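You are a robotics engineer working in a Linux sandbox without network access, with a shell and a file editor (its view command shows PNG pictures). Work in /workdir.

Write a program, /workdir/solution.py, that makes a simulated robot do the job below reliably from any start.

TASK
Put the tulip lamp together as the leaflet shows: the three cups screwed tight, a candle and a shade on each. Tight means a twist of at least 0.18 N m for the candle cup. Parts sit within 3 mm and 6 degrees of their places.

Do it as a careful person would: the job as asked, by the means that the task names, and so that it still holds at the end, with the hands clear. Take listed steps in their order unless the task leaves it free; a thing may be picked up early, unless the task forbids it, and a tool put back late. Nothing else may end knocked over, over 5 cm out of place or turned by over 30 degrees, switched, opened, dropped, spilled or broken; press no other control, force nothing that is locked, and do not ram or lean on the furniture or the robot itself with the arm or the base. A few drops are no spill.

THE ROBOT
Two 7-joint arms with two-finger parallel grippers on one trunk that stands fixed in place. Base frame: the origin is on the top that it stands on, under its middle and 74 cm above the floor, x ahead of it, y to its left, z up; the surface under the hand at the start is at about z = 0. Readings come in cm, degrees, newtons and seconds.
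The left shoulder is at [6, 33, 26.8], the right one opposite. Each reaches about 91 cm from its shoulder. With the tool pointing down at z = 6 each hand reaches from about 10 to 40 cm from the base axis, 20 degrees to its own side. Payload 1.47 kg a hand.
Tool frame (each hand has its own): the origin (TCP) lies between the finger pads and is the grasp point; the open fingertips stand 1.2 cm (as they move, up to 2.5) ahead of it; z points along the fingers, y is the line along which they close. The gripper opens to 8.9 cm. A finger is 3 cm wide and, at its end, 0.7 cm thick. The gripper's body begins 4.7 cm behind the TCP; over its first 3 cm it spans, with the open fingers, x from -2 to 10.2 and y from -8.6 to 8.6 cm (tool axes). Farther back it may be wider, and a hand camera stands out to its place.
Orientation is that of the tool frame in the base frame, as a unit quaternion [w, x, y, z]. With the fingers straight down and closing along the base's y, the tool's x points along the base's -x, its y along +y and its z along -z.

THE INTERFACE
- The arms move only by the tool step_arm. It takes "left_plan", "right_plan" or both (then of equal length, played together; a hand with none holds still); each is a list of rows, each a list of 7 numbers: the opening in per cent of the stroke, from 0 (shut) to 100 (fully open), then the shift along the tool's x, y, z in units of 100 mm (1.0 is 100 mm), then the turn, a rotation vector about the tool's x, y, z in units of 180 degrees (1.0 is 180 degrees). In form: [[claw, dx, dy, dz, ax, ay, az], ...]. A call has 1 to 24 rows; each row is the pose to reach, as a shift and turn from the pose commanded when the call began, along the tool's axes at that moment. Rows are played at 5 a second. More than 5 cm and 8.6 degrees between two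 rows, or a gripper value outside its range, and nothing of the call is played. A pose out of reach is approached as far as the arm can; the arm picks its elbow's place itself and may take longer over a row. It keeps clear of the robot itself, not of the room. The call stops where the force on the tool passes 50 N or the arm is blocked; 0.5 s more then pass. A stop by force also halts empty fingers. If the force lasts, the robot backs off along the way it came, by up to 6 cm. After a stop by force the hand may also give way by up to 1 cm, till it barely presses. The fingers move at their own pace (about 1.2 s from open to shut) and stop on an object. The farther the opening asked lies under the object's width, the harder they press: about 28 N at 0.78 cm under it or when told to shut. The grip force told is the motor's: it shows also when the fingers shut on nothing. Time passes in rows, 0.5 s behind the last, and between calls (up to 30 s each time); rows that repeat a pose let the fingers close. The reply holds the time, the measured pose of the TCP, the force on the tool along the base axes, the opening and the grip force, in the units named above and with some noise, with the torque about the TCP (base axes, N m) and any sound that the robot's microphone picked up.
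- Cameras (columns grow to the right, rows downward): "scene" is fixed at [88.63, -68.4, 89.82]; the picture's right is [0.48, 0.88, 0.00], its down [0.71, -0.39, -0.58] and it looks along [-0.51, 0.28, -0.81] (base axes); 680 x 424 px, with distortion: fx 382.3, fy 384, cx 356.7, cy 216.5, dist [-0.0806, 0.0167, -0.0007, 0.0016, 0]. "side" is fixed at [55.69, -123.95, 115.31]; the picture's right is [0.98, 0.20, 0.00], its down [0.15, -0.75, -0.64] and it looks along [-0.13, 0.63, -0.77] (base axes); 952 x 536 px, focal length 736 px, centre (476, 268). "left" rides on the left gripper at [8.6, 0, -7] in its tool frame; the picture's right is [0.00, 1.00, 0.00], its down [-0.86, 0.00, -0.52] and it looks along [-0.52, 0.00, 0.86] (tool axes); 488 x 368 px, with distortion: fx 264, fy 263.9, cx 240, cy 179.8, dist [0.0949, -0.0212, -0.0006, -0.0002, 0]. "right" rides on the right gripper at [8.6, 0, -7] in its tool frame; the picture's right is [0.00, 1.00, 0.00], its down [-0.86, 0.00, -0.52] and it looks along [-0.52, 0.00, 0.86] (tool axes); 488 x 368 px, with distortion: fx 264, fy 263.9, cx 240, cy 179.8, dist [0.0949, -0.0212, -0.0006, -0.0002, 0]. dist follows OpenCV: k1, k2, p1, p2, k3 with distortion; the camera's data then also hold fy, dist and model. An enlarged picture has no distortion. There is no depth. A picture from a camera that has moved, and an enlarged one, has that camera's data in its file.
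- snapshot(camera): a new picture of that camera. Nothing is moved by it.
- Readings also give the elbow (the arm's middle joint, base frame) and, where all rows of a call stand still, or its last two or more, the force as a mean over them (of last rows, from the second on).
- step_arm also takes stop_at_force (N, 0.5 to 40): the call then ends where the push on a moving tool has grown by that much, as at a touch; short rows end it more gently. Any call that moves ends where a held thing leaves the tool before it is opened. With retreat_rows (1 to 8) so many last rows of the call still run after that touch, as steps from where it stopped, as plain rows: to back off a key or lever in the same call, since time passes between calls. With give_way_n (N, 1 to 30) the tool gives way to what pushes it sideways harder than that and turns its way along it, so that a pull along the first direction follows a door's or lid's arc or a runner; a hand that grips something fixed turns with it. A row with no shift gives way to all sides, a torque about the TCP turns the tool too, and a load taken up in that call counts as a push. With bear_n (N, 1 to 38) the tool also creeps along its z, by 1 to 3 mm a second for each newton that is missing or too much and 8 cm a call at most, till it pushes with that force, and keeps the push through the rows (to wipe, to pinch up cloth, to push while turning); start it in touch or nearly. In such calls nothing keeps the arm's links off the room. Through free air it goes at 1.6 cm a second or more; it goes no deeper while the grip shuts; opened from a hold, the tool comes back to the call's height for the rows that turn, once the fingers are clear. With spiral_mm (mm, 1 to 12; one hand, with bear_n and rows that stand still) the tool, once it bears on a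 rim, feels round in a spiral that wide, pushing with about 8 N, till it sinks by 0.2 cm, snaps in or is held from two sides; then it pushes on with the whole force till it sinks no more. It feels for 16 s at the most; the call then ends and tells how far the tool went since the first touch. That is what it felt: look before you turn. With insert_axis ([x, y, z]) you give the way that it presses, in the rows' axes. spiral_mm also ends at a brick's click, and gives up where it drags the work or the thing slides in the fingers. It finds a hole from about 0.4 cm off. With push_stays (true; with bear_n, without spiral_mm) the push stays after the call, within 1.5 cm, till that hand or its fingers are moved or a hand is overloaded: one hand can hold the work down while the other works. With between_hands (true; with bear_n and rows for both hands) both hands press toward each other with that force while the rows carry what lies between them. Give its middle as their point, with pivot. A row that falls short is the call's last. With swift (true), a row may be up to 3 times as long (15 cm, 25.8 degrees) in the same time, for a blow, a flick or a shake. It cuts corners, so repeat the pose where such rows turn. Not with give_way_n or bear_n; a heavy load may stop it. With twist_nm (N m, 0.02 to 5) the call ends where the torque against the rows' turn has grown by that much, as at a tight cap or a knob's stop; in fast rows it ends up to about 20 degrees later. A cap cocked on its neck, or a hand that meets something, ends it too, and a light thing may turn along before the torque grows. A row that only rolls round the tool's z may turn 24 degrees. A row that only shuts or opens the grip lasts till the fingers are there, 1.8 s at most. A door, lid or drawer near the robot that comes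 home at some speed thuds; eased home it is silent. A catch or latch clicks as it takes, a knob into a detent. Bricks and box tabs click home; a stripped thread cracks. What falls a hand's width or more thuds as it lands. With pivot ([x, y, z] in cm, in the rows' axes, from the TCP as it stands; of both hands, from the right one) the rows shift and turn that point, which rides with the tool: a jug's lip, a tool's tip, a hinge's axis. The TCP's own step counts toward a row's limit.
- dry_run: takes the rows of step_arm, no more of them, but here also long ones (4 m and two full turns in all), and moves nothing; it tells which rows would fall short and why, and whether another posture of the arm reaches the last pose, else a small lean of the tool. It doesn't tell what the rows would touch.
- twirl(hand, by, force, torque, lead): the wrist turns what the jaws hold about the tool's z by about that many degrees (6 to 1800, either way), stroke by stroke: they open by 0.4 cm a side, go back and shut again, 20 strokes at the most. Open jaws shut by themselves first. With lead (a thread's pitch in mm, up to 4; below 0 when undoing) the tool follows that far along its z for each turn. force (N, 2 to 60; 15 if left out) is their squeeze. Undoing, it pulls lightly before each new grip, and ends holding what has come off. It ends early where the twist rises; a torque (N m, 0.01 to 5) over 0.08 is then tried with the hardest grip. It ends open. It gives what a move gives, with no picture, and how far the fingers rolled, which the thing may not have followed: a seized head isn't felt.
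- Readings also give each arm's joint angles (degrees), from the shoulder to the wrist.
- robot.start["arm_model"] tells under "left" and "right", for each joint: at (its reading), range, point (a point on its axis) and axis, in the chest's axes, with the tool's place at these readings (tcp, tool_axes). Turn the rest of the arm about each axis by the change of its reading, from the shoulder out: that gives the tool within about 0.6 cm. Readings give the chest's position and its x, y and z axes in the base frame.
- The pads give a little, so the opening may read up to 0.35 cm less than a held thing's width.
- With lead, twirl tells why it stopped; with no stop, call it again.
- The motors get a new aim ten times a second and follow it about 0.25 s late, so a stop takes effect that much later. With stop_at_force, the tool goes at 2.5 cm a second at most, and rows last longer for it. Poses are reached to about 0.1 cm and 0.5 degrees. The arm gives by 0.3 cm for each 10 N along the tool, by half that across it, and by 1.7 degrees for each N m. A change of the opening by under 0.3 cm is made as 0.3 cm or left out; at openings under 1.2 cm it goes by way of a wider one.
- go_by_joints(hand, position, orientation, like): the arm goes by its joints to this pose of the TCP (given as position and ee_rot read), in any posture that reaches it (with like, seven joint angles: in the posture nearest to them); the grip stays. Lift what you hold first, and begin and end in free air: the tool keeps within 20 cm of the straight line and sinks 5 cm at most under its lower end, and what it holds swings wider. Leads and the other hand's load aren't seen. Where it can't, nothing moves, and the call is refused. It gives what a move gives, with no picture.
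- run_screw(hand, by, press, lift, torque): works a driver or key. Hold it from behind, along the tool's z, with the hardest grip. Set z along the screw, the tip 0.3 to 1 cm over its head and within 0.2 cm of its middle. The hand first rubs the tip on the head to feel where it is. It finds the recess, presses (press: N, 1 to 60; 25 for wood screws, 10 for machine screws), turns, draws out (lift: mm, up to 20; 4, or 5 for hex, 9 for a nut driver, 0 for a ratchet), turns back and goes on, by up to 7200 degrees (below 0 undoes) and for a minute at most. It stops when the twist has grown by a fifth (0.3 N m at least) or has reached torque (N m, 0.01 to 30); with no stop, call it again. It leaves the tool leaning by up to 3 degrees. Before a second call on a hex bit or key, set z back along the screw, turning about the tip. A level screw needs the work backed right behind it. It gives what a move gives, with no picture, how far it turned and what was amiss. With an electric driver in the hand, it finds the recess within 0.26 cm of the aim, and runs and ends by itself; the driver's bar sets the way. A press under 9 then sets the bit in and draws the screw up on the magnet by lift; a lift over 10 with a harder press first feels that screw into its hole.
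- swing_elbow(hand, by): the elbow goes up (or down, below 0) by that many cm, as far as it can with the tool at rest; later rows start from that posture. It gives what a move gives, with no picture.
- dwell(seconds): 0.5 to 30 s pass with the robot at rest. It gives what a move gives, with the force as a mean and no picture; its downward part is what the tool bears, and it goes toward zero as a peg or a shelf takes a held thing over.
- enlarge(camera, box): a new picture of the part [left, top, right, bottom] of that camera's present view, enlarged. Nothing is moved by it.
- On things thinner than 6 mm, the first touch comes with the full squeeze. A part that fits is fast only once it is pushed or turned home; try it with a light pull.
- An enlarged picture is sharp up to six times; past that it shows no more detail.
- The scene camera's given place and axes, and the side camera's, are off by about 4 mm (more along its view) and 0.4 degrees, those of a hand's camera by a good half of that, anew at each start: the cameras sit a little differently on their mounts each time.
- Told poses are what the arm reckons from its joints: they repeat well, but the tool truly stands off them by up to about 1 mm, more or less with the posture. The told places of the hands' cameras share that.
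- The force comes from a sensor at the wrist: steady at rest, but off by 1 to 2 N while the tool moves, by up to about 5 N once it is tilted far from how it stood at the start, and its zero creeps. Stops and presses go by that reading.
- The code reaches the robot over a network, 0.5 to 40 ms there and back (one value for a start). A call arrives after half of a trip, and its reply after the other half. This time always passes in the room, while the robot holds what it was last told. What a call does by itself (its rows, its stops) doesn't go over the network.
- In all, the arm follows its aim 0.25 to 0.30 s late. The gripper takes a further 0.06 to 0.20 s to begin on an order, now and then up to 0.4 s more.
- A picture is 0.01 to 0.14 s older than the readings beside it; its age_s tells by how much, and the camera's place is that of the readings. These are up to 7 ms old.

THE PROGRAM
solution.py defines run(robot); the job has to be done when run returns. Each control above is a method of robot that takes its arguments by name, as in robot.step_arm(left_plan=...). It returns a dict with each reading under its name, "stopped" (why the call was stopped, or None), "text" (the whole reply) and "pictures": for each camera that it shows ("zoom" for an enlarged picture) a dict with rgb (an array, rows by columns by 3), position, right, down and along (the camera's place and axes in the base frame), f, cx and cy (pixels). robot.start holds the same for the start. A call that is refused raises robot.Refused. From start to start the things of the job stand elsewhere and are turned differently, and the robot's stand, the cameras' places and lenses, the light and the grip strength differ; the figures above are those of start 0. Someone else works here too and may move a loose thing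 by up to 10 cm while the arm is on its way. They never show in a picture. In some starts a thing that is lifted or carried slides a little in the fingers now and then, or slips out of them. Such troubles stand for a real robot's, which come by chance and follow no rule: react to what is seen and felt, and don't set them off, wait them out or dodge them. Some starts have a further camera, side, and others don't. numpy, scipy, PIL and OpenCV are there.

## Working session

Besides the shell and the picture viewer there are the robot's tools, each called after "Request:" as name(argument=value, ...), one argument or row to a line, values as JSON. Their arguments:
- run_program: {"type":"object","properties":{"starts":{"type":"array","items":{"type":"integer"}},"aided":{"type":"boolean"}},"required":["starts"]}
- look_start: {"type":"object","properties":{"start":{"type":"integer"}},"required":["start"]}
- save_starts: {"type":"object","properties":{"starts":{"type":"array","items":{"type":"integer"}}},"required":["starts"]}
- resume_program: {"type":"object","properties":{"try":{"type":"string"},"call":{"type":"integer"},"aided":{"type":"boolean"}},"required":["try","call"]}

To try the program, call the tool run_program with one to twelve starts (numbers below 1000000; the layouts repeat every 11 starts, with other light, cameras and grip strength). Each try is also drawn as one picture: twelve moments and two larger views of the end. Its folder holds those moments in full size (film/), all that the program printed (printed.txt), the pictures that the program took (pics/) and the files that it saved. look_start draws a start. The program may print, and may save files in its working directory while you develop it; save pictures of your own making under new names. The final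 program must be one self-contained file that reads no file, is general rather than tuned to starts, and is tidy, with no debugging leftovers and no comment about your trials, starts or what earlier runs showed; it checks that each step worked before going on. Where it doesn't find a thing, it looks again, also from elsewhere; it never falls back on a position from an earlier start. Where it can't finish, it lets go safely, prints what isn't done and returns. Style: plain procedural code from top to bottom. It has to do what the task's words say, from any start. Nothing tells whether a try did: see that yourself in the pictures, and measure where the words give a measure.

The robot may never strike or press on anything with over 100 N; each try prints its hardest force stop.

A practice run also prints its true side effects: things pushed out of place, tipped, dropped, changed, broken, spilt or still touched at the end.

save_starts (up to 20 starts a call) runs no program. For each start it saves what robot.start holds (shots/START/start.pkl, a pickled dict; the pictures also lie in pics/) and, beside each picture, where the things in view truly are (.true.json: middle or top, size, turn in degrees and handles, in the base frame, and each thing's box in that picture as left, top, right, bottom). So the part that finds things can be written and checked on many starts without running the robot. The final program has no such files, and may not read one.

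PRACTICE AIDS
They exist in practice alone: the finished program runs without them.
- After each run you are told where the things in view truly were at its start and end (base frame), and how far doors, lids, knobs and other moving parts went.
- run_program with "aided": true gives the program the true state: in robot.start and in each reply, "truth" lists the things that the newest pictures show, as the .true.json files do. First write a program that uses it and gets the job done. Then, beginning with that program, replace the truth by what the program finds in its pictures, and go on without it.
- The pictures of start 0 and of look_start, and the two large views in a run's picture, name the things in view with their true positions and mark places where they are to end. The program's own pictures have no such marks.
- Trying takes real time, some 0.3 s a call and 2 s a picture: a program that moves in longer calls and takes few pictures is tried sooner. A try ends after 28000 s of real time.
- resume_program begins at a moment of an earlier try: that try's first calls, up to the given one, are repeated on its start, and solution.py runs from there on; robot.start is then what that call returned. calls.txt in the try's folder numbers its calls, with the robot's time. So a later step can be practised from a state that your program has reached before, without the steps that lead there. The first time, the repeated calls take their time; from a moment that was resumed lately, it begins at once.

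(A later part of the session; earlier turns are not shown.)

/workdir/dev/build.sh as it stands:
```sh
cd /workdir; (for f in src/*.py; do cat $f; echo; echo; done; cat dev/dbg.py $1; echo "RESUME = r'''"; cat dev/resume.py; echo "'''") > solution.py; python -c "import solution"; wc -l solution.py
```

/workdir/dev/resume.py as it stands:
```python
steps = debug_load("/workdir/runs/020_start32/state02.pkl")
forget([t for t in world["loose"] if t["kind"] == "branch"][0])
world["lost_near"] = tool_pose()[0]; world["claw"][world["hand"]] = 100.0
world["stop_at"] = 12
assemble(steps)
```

```bash
cd /workdir && cat runs/021_start32/log.txt | cut -c1-220; ls runs/021_start32 | head -50
```

```text
  156.6  taking the branch at [35.3 18.5  1.5] lean 0
  164.0    [18] confirm branch 0.67 0.92 [ 0.   -0.01  0.  ] tilt 90
  164.0    [19] rival branch 0.67 tilt 90
  168.4    [20] confirm branch 0.72 0.87 [0.01 0.06 0.  ] tilt 90
  177.1    [21] held branch 0.72 0.72 [0.04 1.7  1.63] (array([0.04, 1.68, 1.64]), array([-0.2,  0.1, -0.1])) (array([0.02, 1.69, 1.66]), array([-1.3, -0.2, -0.1]))
  185.8  taking the branch at [ 22.  -16.5   1.5] lean 0
  190.7    [22] confirm branch 0.71 0.92 [-0.   -0.01  0.  ] tilt 90
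  190.7    [23] rival branch 0.71 tilt 90
  195.3    [24] confirm branch 0.85 0.52 [0.06 0.03 0.  ] tilt 90
  208.6    [25] held branch 0.86 0.86 [-4.37 -0.01  1.57] (array([-4.48, -0.03,  1.67]), array([-0.1,  0.9,  0.1])) (array([-4.52, -0.02,  1.69]), array([-0.2,  0.5, -0.1]))
  217.5  taking the branch at [ 22.  -16.5   1.7] lean 0
  227.6    [26] confirm branch 0.77 0.97 [-0.  0.  0.] tilt 0
  231.8    [27] confirm branch 0.81 0.95 [-0.04  0.04  0.  ] tilt 0
  238.6    [28] held branch 0.71 0.77 [-0.02  0.01  3.33] (array([ 0.28, -0.  ,  3.35]), array([-0. ,  0.6,  0.1])) (array([-0.02, -0.  ,  3.61]), array([-0. , -0. ,  0.1]))
  238.6    [29] lamp foot 0.85 [-0.01 -0.01  0.  ] 43.5
  245.7    [30] lower  False short 0.31 [ 0.1 -0.1 -2.8] [35.6  28.1   8.74]
  247.9    [31] bear  None short -0.0 [-1.3  0.7  2.8] [35.65 28.13  8.43]
  252.1    [32] track foot 0.83 [0.01 0.03 0.  ] 43.5
  252.1    [33] seat branch 0.73 [ 0.    0.02 -0.04] 0.2
  252.1  the branch is on post 0
calls.txt
d018.pkl
d018_confirm.jpg
d019.pkl
d019_rival.jpg
d020.pkl
d020_confirm.jpg
d021.pkl
d021_held.jpg
d022.pkl
d022_confirm.jpg
d023.pkl
d023_rival.jpg
d024.pkl
d024_confirm.jpg
d025.pkl
d025_held.jpg
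d026.pkl
d026_confirm.jpg
d027.pkl
d027_confirm.jpg
d028.pkl
d028_held.jpg
d029.pkl
d029_lamp.jpg
d032.pkl
d032_track.jpg
d033.pkl
d033_seat.jpg
film
film.png
log.txt
pics
printed.txt
solution.py
state02.pkl
state03.pkl
```

```bash
cd /workdir && : > dev/resume.py && sh dev/build.sh dev/stage.py
```

```text
1952 solution.py
```

Request:
run_program(
  starts=[22,23,24,26,27,28,29,30,31,32],
)

```text
start 22: the program ran to its end; ended at 436 s after 366 calls; force stops 0; side effects: none; picture: runs/022_start22/film.png
truly, at the start (base frame, cm): red stem middle [79.9, -43.1, 2.6], turned -57.0 degrees; brass collar middle [13.9, -28.2, 0.6], turned 6.0 degrees; brass branch middle [44.7, -21.7, 1.7], turned -52.0 degrees; drip dish middle [28.2, -48.0, 0.6], turned 164.0 degrees; white candle middle [29.4, -16.7, 3.5], turned 156.0 degrees; tulip shade middle [70.6, -41.3, 4.3], turned -55.0 degrees; drip dish middle [24.3, -12.4, 0.6], turned 72.0 degrees; white candle middle [51.0, -18.7, 3.5], turned 18.0 degrees; tulip shade middle [54.0, -34.0, 4.3], turned -51.0 degrees; drip dish middle [6.5, -13.6, 0.6], turned 19.0 degrees; white candle middle [59.2, -27.4, 3.5], turned 82.0 degrees; tulip shade middle [63.2, -54.0, 4.3], turned 163.0 degrees; candle cup middle [23.8, -34.3, 1.8], turned 100.0 degrees; candle cup middle [27.9, -1.9, 1.8], turned 90.0 degrees; candle cup middle [13.4, 4.0, 1.8], turned -90.0 degrees; lamp leaflet middle [62.4, -9.3, 13.3], turned -50.0 degrees
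truly, at the end (base frame, cm): red stem middle [33.8, 13.2, 1.9], turned -98.0 degrees; brass collar middle [13.9, -28.2, 0.6], turned 6.0 degrees; brass branch middle [44.7, -21.7, 1.7], turned -52.0 degrees; drip dish middle [28.2, -48.0, 0.6], turned 164.0 degrees; white candle middle [29.4, -16.7, 3.5], turned 156.0 degrees; tulip shade middle [70.6, -41.3, 4.3], turned -55.0 degrees; drip dish middle [24.3, -12.4, 0.6], turned 72.0 degrees; white candle middle [51.0, -18.7, 3.5], turned 18.0 degrees; tulip shade middle [54.0, -34.0, 4.3], turned -51.0 degrees; drip dish middle [6.5, -13.6, 0.6], turned 19.0 degrees; white candle middle [59.2, -27.4, 3.5], turned 82.0 degrees; tulip shade middle [63.2, -54.0, 4.3], turned 163.0 degrees; candle cup middle [23.8, -34.3, 1.8], turned 100.0 degrees; candle cup middle [27.9, -1.9, 1.8], turned 90.0 degrees; candle cup middle [13.4, 4.0, 1.8], turned -90.0 degrees; lamp foot middle [35.6, -28.1, 6.7], turned -45.0 degrees
Not done: stem on post 0, collar on post 0, branch on post 0, dish on post 0, dish on post -1, dish on post 1, cup on post 0, cup on post -1, cup on post 1, candle on post 0, candle on post -1, candle on post 1, shade on post -1, shade on post 1, shade on post 0

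start 23: the program ran to its end; ended at 1555 s after 1100 calls; force stops 0; side effects: none; picture: runs/022_start23/film.png
truly, at the start (base frame, cm): red stem middle [48.2, -32.8, 2.6], turned -112.0 degrees; brass collar middle [9.7, -13.3, 0.6], turned -51.0 degrees; brass branch middle [48.3, -19.8, 1.7], turned -60.0 degrees; drip dish middle [26.4, -17.3, 0.6], turned 165.0 degrees; white candle middle [28.7, -43.8, 3.5], turned -103.0 degrees; tulip shade middle [55.6, -39.3, 4.3], turned 84.0 degrees; drip dish middle [21.4, -2.4, 0.6], turned -9.0 degrees; white candle middle [67.6, -22.8, 3.5], turned 160.0 degrees; tulip shade middle [67.4, -43.8, 4.3], turned 75.0 degrees; drip dish middle [13.3, -6.9, 0.6], turned -35.0 degrees; white candle middle [65.9, -59.0, 3.5], turned -49.0 degrees; tulip shade middle [43.0, -56.3, 4.3], turned 152.0 degrees; candle cup middle [2.6, -19.0, 1.8], turned 90.0 degrees; candle cup middle [9.4, 4.0, 1.8], turned -33.0 degrees; candle cup middle [32.0, -5.5, 1.8], turned 78.0 degrees; lamp leaflet middle [54.2, -0.5, 13.3], turned -51.0 degrees
truly, at the end (base frame, cm): red stem middle [35.4, -27.9, 4.6], turned -155.0 degrees; brass collar middle [35.5, -28.0, 7.8], turned -154.0 degrees; brass branch middle [35.5, -27.9, 10.1], turned 136.0 degrees; drip dish middle [29.3, -22.1, 10.0], turned -105.0 degrees; white candle middle [41.7, -33.8, 15.1], turned -121.0 degrees; tulip shade middle [41.6, -33.8, 16.4], turned 47.0 degrees; drip dish middle [35.5, -27.9, 12.4], turned 73.0 degrees; white candle middle [29.4, -22.1, 15.1], turned -35.0 degrees; tulip shade middle [35.4, -27.9, 18.8], turned -104.0 degrees; drip dish middle [41.7, -33.9, 10.0], turned 53.0 degrees; white candle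 middle [35.5, -27.9, 17.5], turned -71.0 degrees; tulip shade middle [29.4, -22.1, 16.4], turned -39.0 degrees; candle cup middle [41.6, -33.8, 11.6], turned -144.0 degrees; candle cup middle [29.3, -22.1, 11.6], turned -104.0 degrees; candle cup middle [35.4, -27.9, 14.0], turned 31.0 degrees; lamp foot middle [35.4, -27.9, 6.7], turned -45.0 degrees
The lamp is together.

start 24: the program ran to its end; ended at 1801 s after 1257 calls; force stops 0; side effects: none; picture: runs/022_start24/film.png
truly, at the start (base frame, cm): red stem middle [5.0, 18.5, 2.6], turned 170.0 degrees; brass collar middle [55.3, 36.6, 0.6], turned 115.0 degrees; brass branch middle [36.6, 48.7, 1.7], turned 146.0 degrees; drip dish middle [45.6, 57.3, 0.6], turned -132.0 degrees; white candle middle [39.3, 19.4, 3.5], turned -31.0 degrees; tulip shade middle [26.6, 10.8, 4.3], turned -47.0 degrees; drip dish middle [19.4, 34.6, 0.6], turned 170.0 degrees; white candle middle [35.3, 13.5, 3.5], turned -133.0 degrees; tulip shade middle [18.5, 3.9, 4.3], turned 90.0 degrees; drip dish middle [78.1, 37.3, 0.6], turned 102.0 degrees; white candle middle [7.5, 8.3, 3.5], turned -108.0 degrees; tulip shade middle [31.8, -0.1, 4.3], turned 74.0 degrees; candle cup middle [46.8, 18.6, 1.8], turned 44.0 degrees; candle cup middle [62.9, 54.8, 1.8], turned 15.0 degrees; candle cup middle [44.6, 36.3, 1.8], turned 67.0 degrees; lamp leaflet middle [63.4, 10.9, 13.3], turned -128.0 degrees
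truly, at the end (base frame, cm): red stem middle [35.4, 28.1, 4.6], turned -169.0 degrees; brass collar middle [35.5, 28.2, 7.8], turned 100.0 degrees; brass branch middle [35.5, 28.1, 10.1], turned -138.0 degrees; drip dish middle [35.5, 28.1, 12.4], turned -67.0 degrees; white candle middle [29.2, 22.5, 15.1], turned 165.0 degrees; tulip shade middle [29.3, 22.4, 16.4], turned -107.0 degrees; drip dish middle [41.8, 33.9, 10.0], turned -175.0 degrees; white candle middle [35.5, 28.1, 17.5], turned -57.0 degrees; tulip shade middle [41.8, 33.9, 16.4], turned -161.0 degrees; drip dish middle [29.1, 22.4, 10.0], turned -64.0 degrees; white candle middle [41.7, 33.9, 15.1], turned -129.0 degrees; tulip shade middle [35.5, 28.0, 18.8], turned -71.0 degrees; candle cup middle [35.4, 28.1, 14.0], turned 78.0 degrees; candle cup middle [29.2, 22.4, 11.6], turned -109.0 degrees; candle cup middle [41.7, 33.9, 11.6], turned 71.0 degrees; lamp foot middle [35.4, 28.1, 6.7], turned -136.0 degrees
The lamp is together.

start 26: the program ran to its end; ended at 1880 s after 1343 calls; force stops 0; side effects: none; picture: runs/022_start26/film.png
truly, at the start (base frame, cm): red stem middle [11.3, -1.9, 2.6], turned 119.0 degrees; brass collar middle [67.0, 43.9, 0.6], turned 123.0 degrees; brass branch middle [41.3, 14.1, 1.7], turned -127.0 degrees; drip dish middle [31.8, 48.4, 0.6], turned -117.0 degrees; white candle middle [14.2, -8.5, 3.5], turned -114.0 degrees; tulip shade middle [27.4, 0.2, 4.3], turned -41.0 degrees; drip dish middle [53.1, 25.3, 0.6], turned 105.0 degrees; tulip shade middle [-4.3, 20.6, 4.3], turned -155.0 degrees; drip dish middle [22.3, 32.9, 0.6], turned -153.0 degrees; white candle middle [37.2, 30.4, 3.5], turned -134.0 degrees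; tulip shade middle [3.5, -9.9, 4.3], turned -119.0 degrees; candle cup middle [45.7, 34.5, 1.8], turned 178.0 degrees; candle cup middle [17.5, 26.6, 1.8], turned -50.0 degrees; candle cup middle [58.9, 50.7, 1.8], turned -159.0 degrees; lamp leaflet middle [51.8, -1.1, 13.3], turned -138.0 degrees; lamp foot middle [28.5, 21.0, 6.7], turned -135.0 degrees
truly, at the end (base frame, cm): red stem middle [28.5, 21.0, 4.6], turned 167.0 degrees; brass collar middle [28.5, 21.0, 7.8], turned 149.0 degrees; brass branch middle [28.4, 21.0, 10.1], turned -138.0 degrees; drip dish middle [28.4, 21.0, 12.4], turned 26.0 degrees; white candle middle [22.1, 15.4, 15.1], turned 83.0 degrees; tulip shade middle [22.1, 15.3, 16.4], turned -123.0 degrees; drip dish middle [34.9, 26.7, 10.0], turned 6.0 degrees; white candle middle [28.4, 21.0, 17.5], turned -50.0 degrees; tulip shade middle [11.4, -18.8, 4.3], turned -110.0 degrees; drip dish middle [22.1, 15.4, 10.0], turned 145.0 degrees; white candle middle [34.8, 26.7, 15.1], turned -129.0 degrees; tulip shade middle [19.9, -8.6, 2.8], turned -162.0 degrees; candle cup middle [28.4, 21.1, 14.0], turned -176.0 degrees; candle cup middle [22.1, 15.4, 11.6], turned -146.0 degrees; candle cup middle [34.8, 26.7, 11.6], turned -143.0 degrees; lamp foot middle [28.4, 21.1, 6.7], turned -136.0 degrees
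Not done: shade on post 1, shade on post 0

start 27: the program ran to its end; ended at 1351 s after 971 calls; force stops 0; side effects: none; picture: runs/022_start27/film.png
truly, at the start (base frame, cm): red stem middle [49.0, -64.4, 2.6], turned 95.0 degrees; brass collar middle [38.1, -8.8, 0.6], turned 81.0 degrees; brass branch middle [57.1, -30.1, 1.7], turned -38.0 degrees; drip dish middle [45.3, -16.1, 0.6], turned 32.0 degrees; white candle middle [44.2, -57.3, 3.5], turned -5.0 degrees; tulip shade middle [53.2, -39.0, 4.3], turned 16.0 degrees; drip dish middle [25.5, -35.4, 0.6], turned -166.0 degrees; white candle middle [59.2, -63.4, 3.5], turned 2.0 degrees; tulip shade middle [31.2, -43.6, 4.3], turned -170.0 degrees; drip dish middle [19.1, 2.9, 0.6], turned -105.0 degrees; white candle middle [66.6, -60.3, 3.5], turned -53.0 degrees; tulip shade middle [72.6, -49.0, 4.3], turned 105.0 degrees; candle cup middle [13.2, -6.9, 1.8], turned 149.0 degrees; candle cup middle [30.6, -12.8, 1.8], turned -177.0 degrees; candle cup middle [24.2, -20.1, 1.8], turned -70.0 degrees; lamp leaflet middle [53.5, 0.0, 13.3], turned -52.0 degrees
truly, at the end (base frame, cm): red stem middle [35.5, -28.1, 4.6], turned 35.0 degrees; brass collar middle [35.5, -28.1, 7.8], turned -47.0 degrees; brass branch middle [35.6, -28.1, 10.1], turned -45.0 degrees; drip dish middle [41.7, -34.1, 10.0], turned 104.0 degrees; white candle middle [41.6, -34.0, 15.1], turned -17.0 degrees; tulip shade middle [35.1, -54.2, 4.3], turned -13.0 degrees; drip dish middle [29.5, -22.1, 10.0], turned -56.0 degrees; white candle middle [35.5, -28.1, 17.5], turned -13.0 degrees; tulip shade middle [31.2, -43.6, 4.3], turned -170.0 degrees; drip dish middle [35.6, -28.1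, 12.4], turned 137.0 degrees; white candle middle [64.4, -63.4, 1.0], turned -55.0 degrees; tulip shade middle [72.6, -49.0, 4.3], turned 105.0 degrees; candle cup middle [35.5, -28.1, 14.0], turned -12.0 degrees; candle cup middle [29.5, -22.1, 11.6], turned 5.0 degrees; candle cup middle [41.6, -34.1, 11.6], turned 123.0 degrees; lamp foot middle [35.5, -28.1, 6.7], turned -45.0 degrees
Not done: candle on post 1, shade on post -1, shade on post 1, shade on post 0

start 28: the program ran to its end; ended at 1710 s after 1231 calls; force stops 0; side effects: none; picture: runs/022_start28/film.png
truly, at the start (base frame, cm): red stem middle [64.5, -35.3, 2.6], turned 129.0 degrees; brass collar middle [16.0, -11.0, 0.6], turned -9.0 degrees; brass branch middle [44.7, -18.9, 1.7], turned 110.0 degrees; drip dish middle [21.4, -0.8, 0.6], turned 50.0 degrees; white candle middle [21.1, -37.5, 3.5], turned -38.0 degrees; tulip shade middle [52.0, -66.2, 4.3], turned 168.0 degrees; drip dish middle [24.9, -19.0, 0.6], turned 95.0 degrees; white candle middle [57.5, -59.1, 3.5], turned -159.0 degrees; tulip shade middle [36.3, -48.3, 4.3], turned -106.0 degrees; drip dish middle [10.5, -21.2, 0.6], turned -14.0 degrees; white candle middle [52.4, -56.3, 3.5], turned 87.0 degrees; tulip shade middle [51.6, -35.4, 4.3], turned -43.0 degrees; candle cup middle [55.8, -29.9, 1.8], turned -150.0 degrees; candle cup middle [13.0, 2.8, 1.8], turned 25.0 degrees; candle cup middle [32.8, -1.8, 1.8], turned 175.0 degrees; lamp leaflet middle [51.9, 0.0, 13.3], turned -45.0 degrees
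truly, at the end (base frame, cm): red stem middle [35.5, -28.0, 4.6], turned 91.0 degrees; brass collar middle [35.6, -28.1, 7.8], turned -89.0 degrees; brass branch middle [35.5, -28.1, 10.1], turned -43.0 degrees; drip dish middle [35.5, -28.1, 12.4], turned -84.0 degrees; white candle middle [29.3, -22.2, 15.1], turned 116.0 degrees; tulip shade middle [41.7, -33.9, 16.4], turned 160.0 degrees; drip dish middle [41.8, -34.0, 10.0], turned -130.0 degrees; white candle middle [41.7, -33.9, 15.1], turned 153.0 degrees; tulip shade middle [35.6, -28.0, 18.8], turned -146.0 degrees; drip dish middle [29.3, -22.2, 10.0], turned -40.0 degrees; white candle middle [35.5, -28.1, 17.5], turned 71.0 degrees; tulip shade middle [29.4, -22.2, 16.4], turned 5.0 degrees; candle cup middle [29.3, -22.2, 11.6], turned 7.0 degrees; candle cup middle [35.5, -28.0, 14.0], turned 158.0 degrees; candle cup middle [41.7, -33.9, 11.6], turned 95.0 degrees; lamp foot middle [35.5, -28.0, 6.7], turned -45.0 degrees
The lamp is together.

start 29: the program ran to its end; ended at 1865 s after 1353 calls; force stops 0; side effects: none; picture: runs/022_start29/film.png
truly, at the start (base frame, cm): red stem middle [62.8, -43.8, 2.6], turned 125.0 degrees; brass collar middle [19.7, 5.8, 0.6], turned 130.0 degrees; brass branch middle [43.5, -19.7, 1.7], turned -32.0 degrees; drip dish middle [25.8, -20.9, 0.6], turned 77.0 degrees; white candle middle [16.3, -23.8, 1.0], turned -57.0 degrees; tulip shade middle [30.9, -41.0, 4.3], turned -117.0 degrees; drip dish middle [13.5, -0.8, 0.6], turned 137.0 degrees; white candle middle [49.2, -54.3, 3.5], turned -3.0 degrees; tulip shade middle [58.3, -32.4, 4.3], turned -61.0 degrees; drip dish middle [18.3, -34.2, 0.6], turned 128.0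 degrees; white candle middle [51.0, -39.0, 3.5], turned -110.0 degrees; tulip shade middle [53.9, -63.8, 4.3], turned -107.0 degrees; candle cup middle [33.7, -3.1, 1.8], turned 96.0 degrees; candle cup middle [11.6, 15.3, 1.8], turned -114.0 degrees; candle cup middle [27.2, 4.5, 1.8], turned 75.0 degrees; lamp leaflet middle [53.4, -0.6, 13.3], turned -43.0 degrees
truly, at the end (base frame, cm): red stem middle [35.4, -27.9, 4.6], turned 98.0 degrees; brass collar middle [35.5, -28.0, 7.8], turned 37.0 degrees; brass branch middle [35.4, -28.0, 10.1], turned -43.0 degrees; drip dish middle [41.6, -33.9, 10.0], turned 41.0 degrees; white candle middle [29.3, -22.2, 15.1], turned -121.0 degrees; tulip shade middle [35.5, -27.9, 18.8], turned 143.0 degrees; drip dish middle [35.4, -28.1, 12.4], turned 136.0 degrees; white candle middle [35.5, -28.0, 17.5], turned -20.0 degrees; tulip shade middle [41.6, -33.8, 16.4], turned -105.0 degrees; drip dish middle [29.2, -22.1, 10.0], turned -61.0 degrees; white candle middle [41.6, -33.8, 15.1], turned 8.0 degrees; tulip shade middle [29.3, -22.2, 16.4], turned -175.0 degrees; candle cup middle [41.6, -33.8, 11.6], turned -143.0 degrees; candle cup middle [29.2, -22.2, 11.6], turned -146.0 degrees; candle cup middle [35.4, -28.0, 14.0], turned -28.0 degrees; lamp foot middle [35.4, -28.0, 6.7], turned -45.0 degrees
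The lamp is together.

start 30: the program ran to its end; ended at 420 s after 352 calls; force stops 0; side effects: none; picture: runs/022_start30/film.png
truly, at the start (base frame, cm): red stem middle [62.1, -33.0, 2.6], turned 84.0 degrees; brass collar middle [42.6, -12.0, 0.6], turned -7.0 degrees; brass branch middle [32.3, -42.0, 1.7], turned 144.0 degrees; drip dish middle [21.6, -18.5, 0.6], turned 101.0 degrees; white candle middle [38.1, -16.8, 3.5], turned 142.0 degrees; tulip shade middle [76.0, -34.3, 4.3], turned -59.0 degrees; drip dish middle [17.1, 12.5, 0.6], turned -70.0 degrees; white candle middle [27.7, -14.1, 3.5], turned -11.0 degrees; tulip shade middle [47.4, -18.9, 4.3], turned -52.0 degrees; drip dish middle [1.9, -18.3, 0.6], turned -72.0 degrees; white candle middle [56.3, -58.5, 3.5], turned 139.0 degrees; tulip shade middle [50.6, -28.9, 4.3], turned -16.0 degrees; candle cup middle [11.3, 1.4, 1.8], turned -12.0 degrees; candle cup middle [13.0, -25.2, 1.8], turned -14.0 degrees; candle cup middle [15.7, -6.5, 1.8], turned -26.0 degrees; lamp leaflet middle [55.4, 0.0, 13.3], turned -49.0 degrees
truly, at the end (base frame, cm): red stem middle [63.6, -38.0, 1.9], turned 152.0 degrees; brass collar middle [42.6, -12.0, 0.6], turned -7.0 degrees; brass branch middle [32.3, -42.0, 1.7], turned 144.0 degrees; drip dish middle [21.6, -18.5, 0.6], turned 101.0 degrees; white candle middle [38.1, -16.8, 3.5], turned 142.0 degrees; tulip shade middle [76.0, -34.3, 4.3], turned -59.0 degrees; drip dish middle [17.1, 12.5, 0.6], turned -70.0 degrees; white candle middle [27.7, -14.1, 3.5], turned -11.0 degrees; tulip shade middle [47.4, -18.9, 4.3], turned -52.0 degrees; drip dish middle [1.9, -18.3, 0.6], turned -72.0 degrees; white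 candle middle [56.3, -58.5, 3.5], turned 139.0 degrees; tulip shade middle [50.6, -28.9, 4.3], turned -16.0 degrees; candle cup middle [11.3, 1.4, 1.8], turned -12.0 degrees; candle cup middle [13.0, -25.2, 1.8], turned -14.0 degrees; candle cup middle [15.7, -6.5, 1.8], turned -26.0 degrees; lamp foot middle [32.0, -24.5, 6.7], turned -45.0 degrees
Not done: stem on post 0, collar on post 0, branch on post 0, dish on post 0, dish on post -1, dish on post 1, cup on post 0, cup on post -1, cup on post 1, candle on post 0, candle on post -1, candle on post 1, shade on post -1, shade on post 1, shade on post 0

start 31: the program ran to its end; ended at 443 s after 357 calls; force stops 0; side effects: none; picture: runs/022_start31/film.png
truly, at the start (base frame, cm): red stem middle [79.0, -43.4, 2.6], turned -69.0 degrees; brass collar middle [18.8, 19.1, 0.6], turned 167.0 degrees; brass branch middle [44.3, -21.1, 1.7], turned -46.0 degrees; drip dish middle [28.2, -7.6, 0.6], turned 96.0 degrees; white candle middle [46.9, -35.7, 3.5], turned -104.0 degrees; tulip shade middle [34.6, -44.0, 4.3], turned 94.0 degrees; drip dish middle [19.7, -27.9, 0.6], turned -88.0 degrees; white candle middle [29.6, -36.8, 3.5], turned 101.0 degrees; tulip shade middle [59.9, -64.4, 4.3], turned -156.0 degrees; drip dish middle [17.1, 2.5, 0.6], turned 18.0 degrees; white candle middle [57.1, -27.0, 3.5], turned 101.0 degrees; tulip shade middle [68.0, -38.9, 4.3], turned -145.0 degrees; candle cup middle [20.2, -39.6, 1.8], turned 42.0 degrees; candle cup middle [11.5, -7.9, 1.8], turned -44.0 degrees; candle cup middle [27.2, -18.1, 1.8], turned -157.0 degrees; lamp leaflet middle [58.8, -3.3, 13.3], turned -56.0 degrees
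truly, at the end (base frame, cm): red stem middle [64.5, -53.2, 1.9], turned -176.0 degrees; brass collar middle [18.8, 19.1, 0.6], turned 167.0 degrees; brass branch middle [44.3, -21.1, 1.7], turned -46.0 degrees; drip dish middle [28.2, -7.6, 0.6], turned 96.0 degrees; white candle middle [46.9, -35.7, 3.5], turned -104.0 degrees; tulip shade middle [34.6, -44.0, 4.3], turned 94.0 degrees; drip dish middle [19.7, -27.9, 0.6], turned -88.0 degrees; white candle middle [29.6, -36.8, 3.5], turned 101.0 degrees; tulip shade middle [59.9, -64.4, 4.3], turned -156.0 degrees; drip dish middle [17.1, 2.5, 0.6], turned 18.0 degrees; white candle middle [57.1, -27.0, 3.5], turned 101.0 degrees; tulip shade middle [68.0, -38.9, 4.3], turned -145.0 degrees; candle cup middle [20.2, -39.6, 1.8], turned 42.0 degrees; candle cup middle [11.5, -7.9, 1.8], turned -44.0 degrees; candle cup middle [27.2, -18.1, 1.8], turned -157.0 degrees; lamp foot middle [35.6, -28.1, 6.7], turned -45.0 degrees
Not done: stem on post 0, collar on post 0, branch on post 0, dish on post 0, dish on post -1, dish on post 1, cup on post 0, cup on post -1, cup on post 1, candle on post 0, candle on post -1, candle on post 1, shade on post -1, shade on post 1, shade on post 0

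start 32: the program ran to its end; ended at 362 s after 307 calls; force stops 0; side effects: none; picture: runs/022_start32/film.png
truly, at the start (base frame, cm): red stem middle [27.2, -8.4, 2.6], turned -122.0 degrees; brass collar middle [41.8, 54.0, 0.6], turned 164.0 degrees; brass branch middle [38.3, 15.5, 1.7], turned -132.0 degrees; drip dish middle [34.9, 49.9, 0.6], turned 75.0 degrees; white candle middle [17.2, 26.6, 3.5], turned -40.0 degrees; tulip shade middle [22.2, 40.1, 4.3], turned -98.0 degrees; drip dish middle [57.4, 56.1, 0.6], turned 108.0 degrees; white candle middle [25.3, 8.7, 3.5], turned -64.0 degrees; tulip shade middle [23.0, 1.6, 4.3], turned -30.0 degrees; drip dish middle [73.4, 49.0, 0.6], turned 24.0 degrees; white candle middle [10.8, 23.5, 3.5], turned 83.0 degrees; tulip shade middle [3.9, 9.8, 4.3], turned 141.0 degrees; candle cup middle [45.4, 44.0, 1.8], turned -94.0 degrees; candle cup middle [62.0, 44.0, 1.8], turned -55.0 degrees; candle cup middle [48.3, 36.1, 1.8], turned -45.0 degrees; lamp leaflet middle [62.1, 6.2, 13.3], turned -121.0 degrees
truly, at the end (base frame, cm): red stem middle [18.1, -7.7, 1.9], turned 9.0 degrees; brass collar middle [41.8, 54.0, 0.6], turned 164.0 degrees; brass branch middle [38.3, 15.5, 1.7], turned -132.0 degrees; drip dish middle [34.9, 49.9, 0.6], turned 75.0 degrees; white candle middle [17.2, 26.6, 3.5], turned -40.0 degrees; tulip shade middle [22.2, 40.1, 4.3], turned -98.0 degrees; drip dish middle [57.4, 56.1, 0.6], turned 108.0 degrees; white candle middle [25.3, 8.7, 3.5], turned -64.0 degrees; tulip shade middle [22.7, 2.8, 4.3], turned -23.0 degrees; drip dish middle [73.4, 49.0, 0.6], turned 24.0 degrees; white candle middle [10.8, 23.5, 3.5], turned 83.0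 degrees; tulip shade middle [3.9, 9.8, 4.3], turned 141.0 degrees; candle cup middle [45.4, 44.0, 1.8], turned -94.0 degrees; candle cup middle [62.0, 44.0, 1.8], turned -55.0 degrees; candle cup middle [48.3, 36.1, 1.8], turned -45.0 degrees; lamp foot middle [35.6, 28.1, 6.7], turned -135.0 degrees
Not done: stem on post 0, collar on post 0, branch on post 0, dish on post 0, dish on post -1, dish on post 1, cup on post 0, cup on post -1, cup on post 1, candle on post 0, candle on post -1, candle on post 1, shade on post -1, shade on post 1, shade on post 0
```

```bash
cd /workdir; for s in 22 30 31 32; do echo == $s; cut -c1-150 runs/022_start$s/log.txt | head -32; done
```

```text
== 22
   52.0    [1] foot foot [ 35.6  -28.06] key along 136.1 mount [-1.2  -0.7   2.37 -0.15 -0.05  0.03] match 0.88 [0.92, 0.92, 0.94, 0.92]
   52.0  taking the stem at [ 80.  -43.    2.6] lean 8
   70.0    [2] confirm stem 0.86 1.0 [-0.01 -0.01  0.  ] tilt 0
   70.0    [3] rival stem 0.86 tilt 0
   75.1    [4] confirm stem 0.89 1.0 [-0.02 -0.    0.  ] tilt 0
   86.5    [5] held stem 0.88 0.87 [-0.31 -0.01  3.48] (array([-0.22,  0.06,  3.44]), array([-0.3,  0.6,  0. ])) (array([-0.17,  0.09,  3.38]), array(
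   95.7  taking the stem at [36.6  9.1  2.6] lean 0
   99.0    [6] confirm stem 0.88 1.0 [-0.   -0.04  0.  ] tilt 0
   99.0    [7] rival stem 0.88 tilt 0
  104.2    [8] confirm stem 0.9 1.0 [-0.03  0.01  0.  ] tilt 0
  109.8    [9] held stem 0.9 0.91 [-0.03 -0.    6.81] (array([0.08, 0.02, 6.78]), array([-0.1,  0.8, -0. ])) (array([0.13, 0.01, 6.7 ]), array([0.1, 0
  126.3    [10] confirm stem 0.88 1.0 [-0.03  0.    0.  ] tilt 0
  126.3    [11] rival stem 0.88 tilt 0
  131.0    [12] confirm stem 0.85 1.0 [-0.05  0.02  0.  ] tilt 0
  142.8    [13] held stem 0.77 0.69 [-1.8  -0.02  2.49] (array([-1.79, -0.01,  2.49]), array([ 0. ,  0.2, -0. ])) (array([-0.39,  0.04,  4.18]), array
  151.3  STAGE rolled stem -30
  159.0  taking the stem at [31.9 13.   2. ] lean 0
  166.3    [14] confirm stem 0.88 1.0 [-0.    0.01  0.  ] tilt 104
  166.3    [15] rival stem 0.89 tilt 104
  171.3    [16] confirm stem 0.82 1.0 [0.01 0.02 0.  ] tilt 104
  180.0    [17] held stem 0.88 0.91 [-2.05 -0.01  0.98] (array([-2.03,  0.  ,  0.9 ]), array([ 0.1, -1.3, -0. ])) (array([-1.99,  0.05,  0.84]), array
  188.3  taking the stem at [32.  12.1  2.4] lean 0
  194.4  the stem is no longer at [30.  10.9]
  194.4  taking the stem at [34.  13.2  2. ] lean 0
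  198.1    [18] confirm stem 0.89 1.0 [ 0.   -0.01  0.  ] tilt 104
  198.1    [19] rival stem 0.89 tilt 104
  203.0    [20] confirm stem 0.84 1.0 [0.04 0.04 0.  ] tilt 104
  214.1    [21] held stem 0.88 0.9 [-1.87  0.    0.96] (array([-1.86,  0.02,  0.88]), array([-0.1, -1.3, -0. ])) (array([-1.83,  0.02,  0.83]), array(
  222.5  taking the stem at [32.1 12.   2.4] lean 0
  228.8  the stem is no longer at [30.  10.9]
  228.8  taking the stem at [34.  13.2  2. ] lean 0
  232.5    [22] confirm stem 0.89 1.0 [ 0.   -0.01  0.  ] tilt 104
== 30
   54.6    [1] foot foot [ 32.14 -24.48] key along 136.7 mount [ 1.36 -2.03  5.39 -0.17  0.07 -0.15] match 0.8 [0.86, 0.9, 0.92, 0.89]
   54.6  taking the stem at [ 62.2 -32.9   2.6] lean 0
   74.7    [2] confirm stem 0.86 1.0 [-0.03 -0.02  0.  ] tilt 0
   74.7    [3] rival stem 0.86 tilt 0
   80.0    [4] confirm stem 0.87 1.0 [-0.04 -0.    0.  ] tilt 0
   84.9    [5] held stem 0.86 0.86 [-0.06 -0.01  6.76] (array([ 0.01, -0.02,  6.72]), array([ 0.2,  0.3, -0. ])) (array([ 0.2 , -0.01,  6.57]), array(
  101.3    [6] confirm stem 0.85 1.0 [ 0.02 -0.02  0.  ] tilt 0
  101.3    [7] rival stem 0.85 tilt 0
  106.3    [8] confirm stem 0.81 1.0 [-0.   -0.05  0.  ] tilt 0
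  118.1    [9] held stem 0.76 0.63 [-1.89  0.    2.48] (array([-1.81,  0.01,  2.45]), array([ 0. ,  0.1, -0. ])) (array([-0.44,  0.  ,  4.08]), array(
  126.5  STAGE rolled stem -30
  133.9  taking the stem at [ 62.4 -39.3   2. ] lean 0
  140.5    [10] confirm stem 0.89 1.0 [0.01 0.01 0.  ] tilt 104
  140.5    [11] rival stem 0.89 tilt 104
  145.5    [12] confirm stem 0.83 1.0 [-0.01  0.03  0.  ] tilt 104
  148.4  the stem has slipped out
  156.6  taking the stem at [ 71.8 -37.4   2. ] lean 0
  164.8    [13] confirm stem 0.84 1.0 [0.05 0.01 0.  ] tilt 104
  164.8    [14] rival stem 0.85 tilt 104
  170.9    [15] confirm stem 0.76 1.0 [-0.03  0.05  0.  ] tilt 104
  181.3    [16] held stem 0.31 0.38 [-2.57 -0.    0.9 ] (array([-2.25,  0.15,  0.87]), array([ 0. , -0.4,  0. ])) (array([-1.98,  0.01,  0.97]), array
  189.6  taking the stem at [ 65.7 -39.3   2. ] lean 8
  192.7    [17] confirm stem 0.5 1.0 [0.19 0.17 0.  ] tilt 104
  192.7    [18] rival stem 0.92 tilt 104
  192.7  taking the stem at [ 66.2 -38.6   2. ] lean 16
  197.1    [19] confirm stem 0.94 1.0 [-0.02 -0.    0.  ] tilt 104
  201.4    [20] confirm stem 0.82 1.0 [-0.   -0.04  0.  ] tilt 104
  213.7    [21] held stem 0.86 0.89 [-1.9   0.    0.44] (array([-1.87, -0.04,  0.36]), array([-0.1, -1. , -0. ])) (array([-1.8 ,  0.03,  0.26]), array
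  222.0  taking the stem at [ 61.7 -38.8   2.4] lean 0
  229.0  the stem is no longer at [ 59.6 -39.8]
  229.0  taking the stem at [ 63.8 -38.    2. ] lean 8
  232.6    [22] confirm stem 0.93 1.0 [-0.02 -0.02  0.  ] tilt 104
== 31
   54.7    [1] foot foot [ 35.56 -28.06] key along 136.1 mount [-1.7   1.27  1.77 -0.39 -0.01 -0.15] match 0.88 [0.92, 0.92, 0.94, 0.93]
   54.7  taking the stem at [ 79.  -43.4   2.6] lean 8
   74.5    [2] confirm stem 0.88 1.0 [-0.01 -0.01  0.  ] tilt 0
   74.5    [3] rival stem 0.88 tilt 0
   80.5    [4] confirm stem 0.87 1.0 [0.02 0.03 0.  ] tilt 0
   90.3    [5] held stem 0.87 0.89 [-0.32 -0.01  3.62] (array([-0.27, -0.  ,  3.56]), array([ 0.1,  0.1, -0. ])) (array([-0.18,  0.01,  3.49]), array(
   99.0  taking the stem at [ 63.1 -51.6   2.6] lean 0
  102.6    [6] confirm stem 0.87 1.0 [-0.03 -0.01  0.  ] tilt 0
  102.6    [7] rival stem 0.87 tilt 0
  107.8    [8] confirm stem 0.9 1.0 [-0.02  0.04  0.  ] tilt 0
  113.2    [9] held stem 0.85 0.87 [-0.02 -0.01  6.81] (array([ 0.05, -0.01,  6.77]), array([-0.1,  0.8, -0. ])) (array([ 0.13, -0.07,  6.65]), array(
  131.5    [10] confirm stem 0.87 1.0 [-0.02  0.    0.  ] tilt 0
  131.5    [11] rival stem 0.87 tilt 0
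  136.5    [12] confirm stem 0.85 1.0 [-0.03  0.03  0.  ] tilt 0
  148.8    [13] held stem 0.85 0.85 [-1.84  0.    2.46] (array([-1.8 ,  0.  ,  2.43]), array([ 0. , -0.3, -0. ])) (array([-1.79, -0.03,  2.42]), array
  157.0  STAGE rolled stem -30
  162.6  taking the stem at [ 63.3 -52.3   2.6] lean 0
  167.2    [14] confirm stem 0.43 1.0 [0.79 0.24 0.  ] tilt 0
  167.2    [15] rival stem 0.95 tilt 104
  167.2  taking the stem at [ 63.9 -51.6   2. ] lean 0
  172.6    [16] confirm stem 0.88 1.0 [0.01 0.   0.  ] tilt 104
  176.8    [17] confirm stem 0.84 1.0 [-0.02  0.    0.  ] tilt 104
  189.4    [18] held stem 0.92 0.92 [-2.03 -0.02  0.94] (array([-1.98, -0.  ,  0.88]), array([ 0.1, -1.3, -0. ])) (array([-1.97,  0.02,  0.86]), array
  197.9  taking the stem at [ 63.1 -51.6   2.4] lean 0
  205.3  the stem is no longer at [ 61.5 -49.8]
  205.3  taking the stem at [ 64.8 -52.9   2. ] lean 0
  209.1    [19] confirm stem 0.92 1.0 [0.02 0.01 0.  ] tilt 104
  209.1    [20] rival stem 0.91 tilt 104
  214.3    [21] confirm stem 0.85 1.0 [0.02 0.03 0.  ] tilt 104
  224.2    [22] held stem 0.9 0.92 [-1.98 -0.01  0.88] (array([-1.93, -0.01,  0.8 ]), array([ 0.1, -1.1,  0. ])) (array([-1.9 ,  0.01,  0.75]), array(
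  232.8  taking the stem at [ 63.1 -51.6   2.4] lean 0
  240.1  the stem is no longer at [ 61.5 -49.8]
== 32
   54.9    [1] foot foot [35.62 28.08] key along 42.8 mount [-2.53  1.55 -0.74 -0.32 -0.12 -0.17] match 0.85 [0.92, 0.93, 0.94, 0.91]
   54.9  taking the stem at [27.3 -8.5  2.6] lean 0
   74.0    [2] confirm stem 0.86 1.0 [-0.03  0.02  0.  ] tilt 0
   74.0    [3] rival stem 0.86 tilt 0
   79.3    [4] confirm stem 0.89 1.0 [-0.03  0.03  0.  ] tilt 0
   84.2  STAGE drop stem -35
   92.2  taking the stem at [25.2 -3.4  2.6] lean 0
   98.1    [5] confirm stem 0.51 1.0 [ 0.   -0.15  0.  ] tilt 0
   98.1    [6] rival stem 0.85 tilt 104
   98.1  taking the stem at [24.9 -2.6  2. ] lean 0
  102.4    [7] confirm stem 0.86 0.97 [-0.03  0.04  0.  ] tilt 104
  106.6    [8] confirm stem 0.77 0.97 [ 0.03 -0.01  0.  ] tilt 104
  109.8  the stem has slipped out
  116.8  taking the stem at [20.4 -2.6  2. ] lean 0
  122.9    [9] confirm stem 0.82 1.0 [-0.    0.07  0.  ] tilt 104
  122.9    [10] rival stem 0.83 tilt 104
  127.9    [11] confirm stem 0.81 1.0 [ 0.02 -0.06  0.  ] tilt 104
  134.5    [12] held stem 0.77 0.76 [ 2.06 -0.02  0.96] (array([ 2.07, -0.03,  0.87]), array([-0. ,  1.9, -0. ])) (array([ 2.18, -0.04,  0.69]), array
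  142.9  taking the stem at [19.5 -8.8  2.4] lean 0
  149.2  the stem is no longer at [ 21.3 -10.4]
  149.2  taking the stem at [18.1 -7.6  2. ] lean 0
  157.0    [13] confirm stem 0.84 1.0 [-0.05  0.03  0.  ] tilt 104
  157.0    [14] rival stem 0.85 tilt 104
  162.0    [15] confirm stem 0.68 1.0 [ 0.11 -0.07  0.  ] tilt 104
  169.4    [16] held stem 0.72 0.78 [ 1.98 -0.02  0.94] (array([ 1.87, -0.06,  0.89]), array([0. , 1.4, 0. ])) (array([ 2.1 , -0.02,  0.63]), array([-
  178.5  taking the stem at [19.7 -8.9  2.4] lean 0
  184.6  the stem is no longer at [ 21.4 -10.4]
  184.6  taking the stem at [18.  -7.4  2. ] lean 0
  192.5    [17] confirm stem 0.85 1.0 [-0.05  0.03  0.  ] tilt 104
  192.5    [18] rival stem 0.86 tilt 104
  197.4    [19] confirm stem 0.68 1.0 [ 0.09 -0.07  0.  ] tilt 104
  203.9    [20] held stem 0.69 0.79 [ 2.16 -0.01  0.95] (array([ 2.03, -0.1 ,  0.92]), array([0.1, 0.6, 0. ])) (array([ 2.27, -0.05,  0.66]), array([0
```

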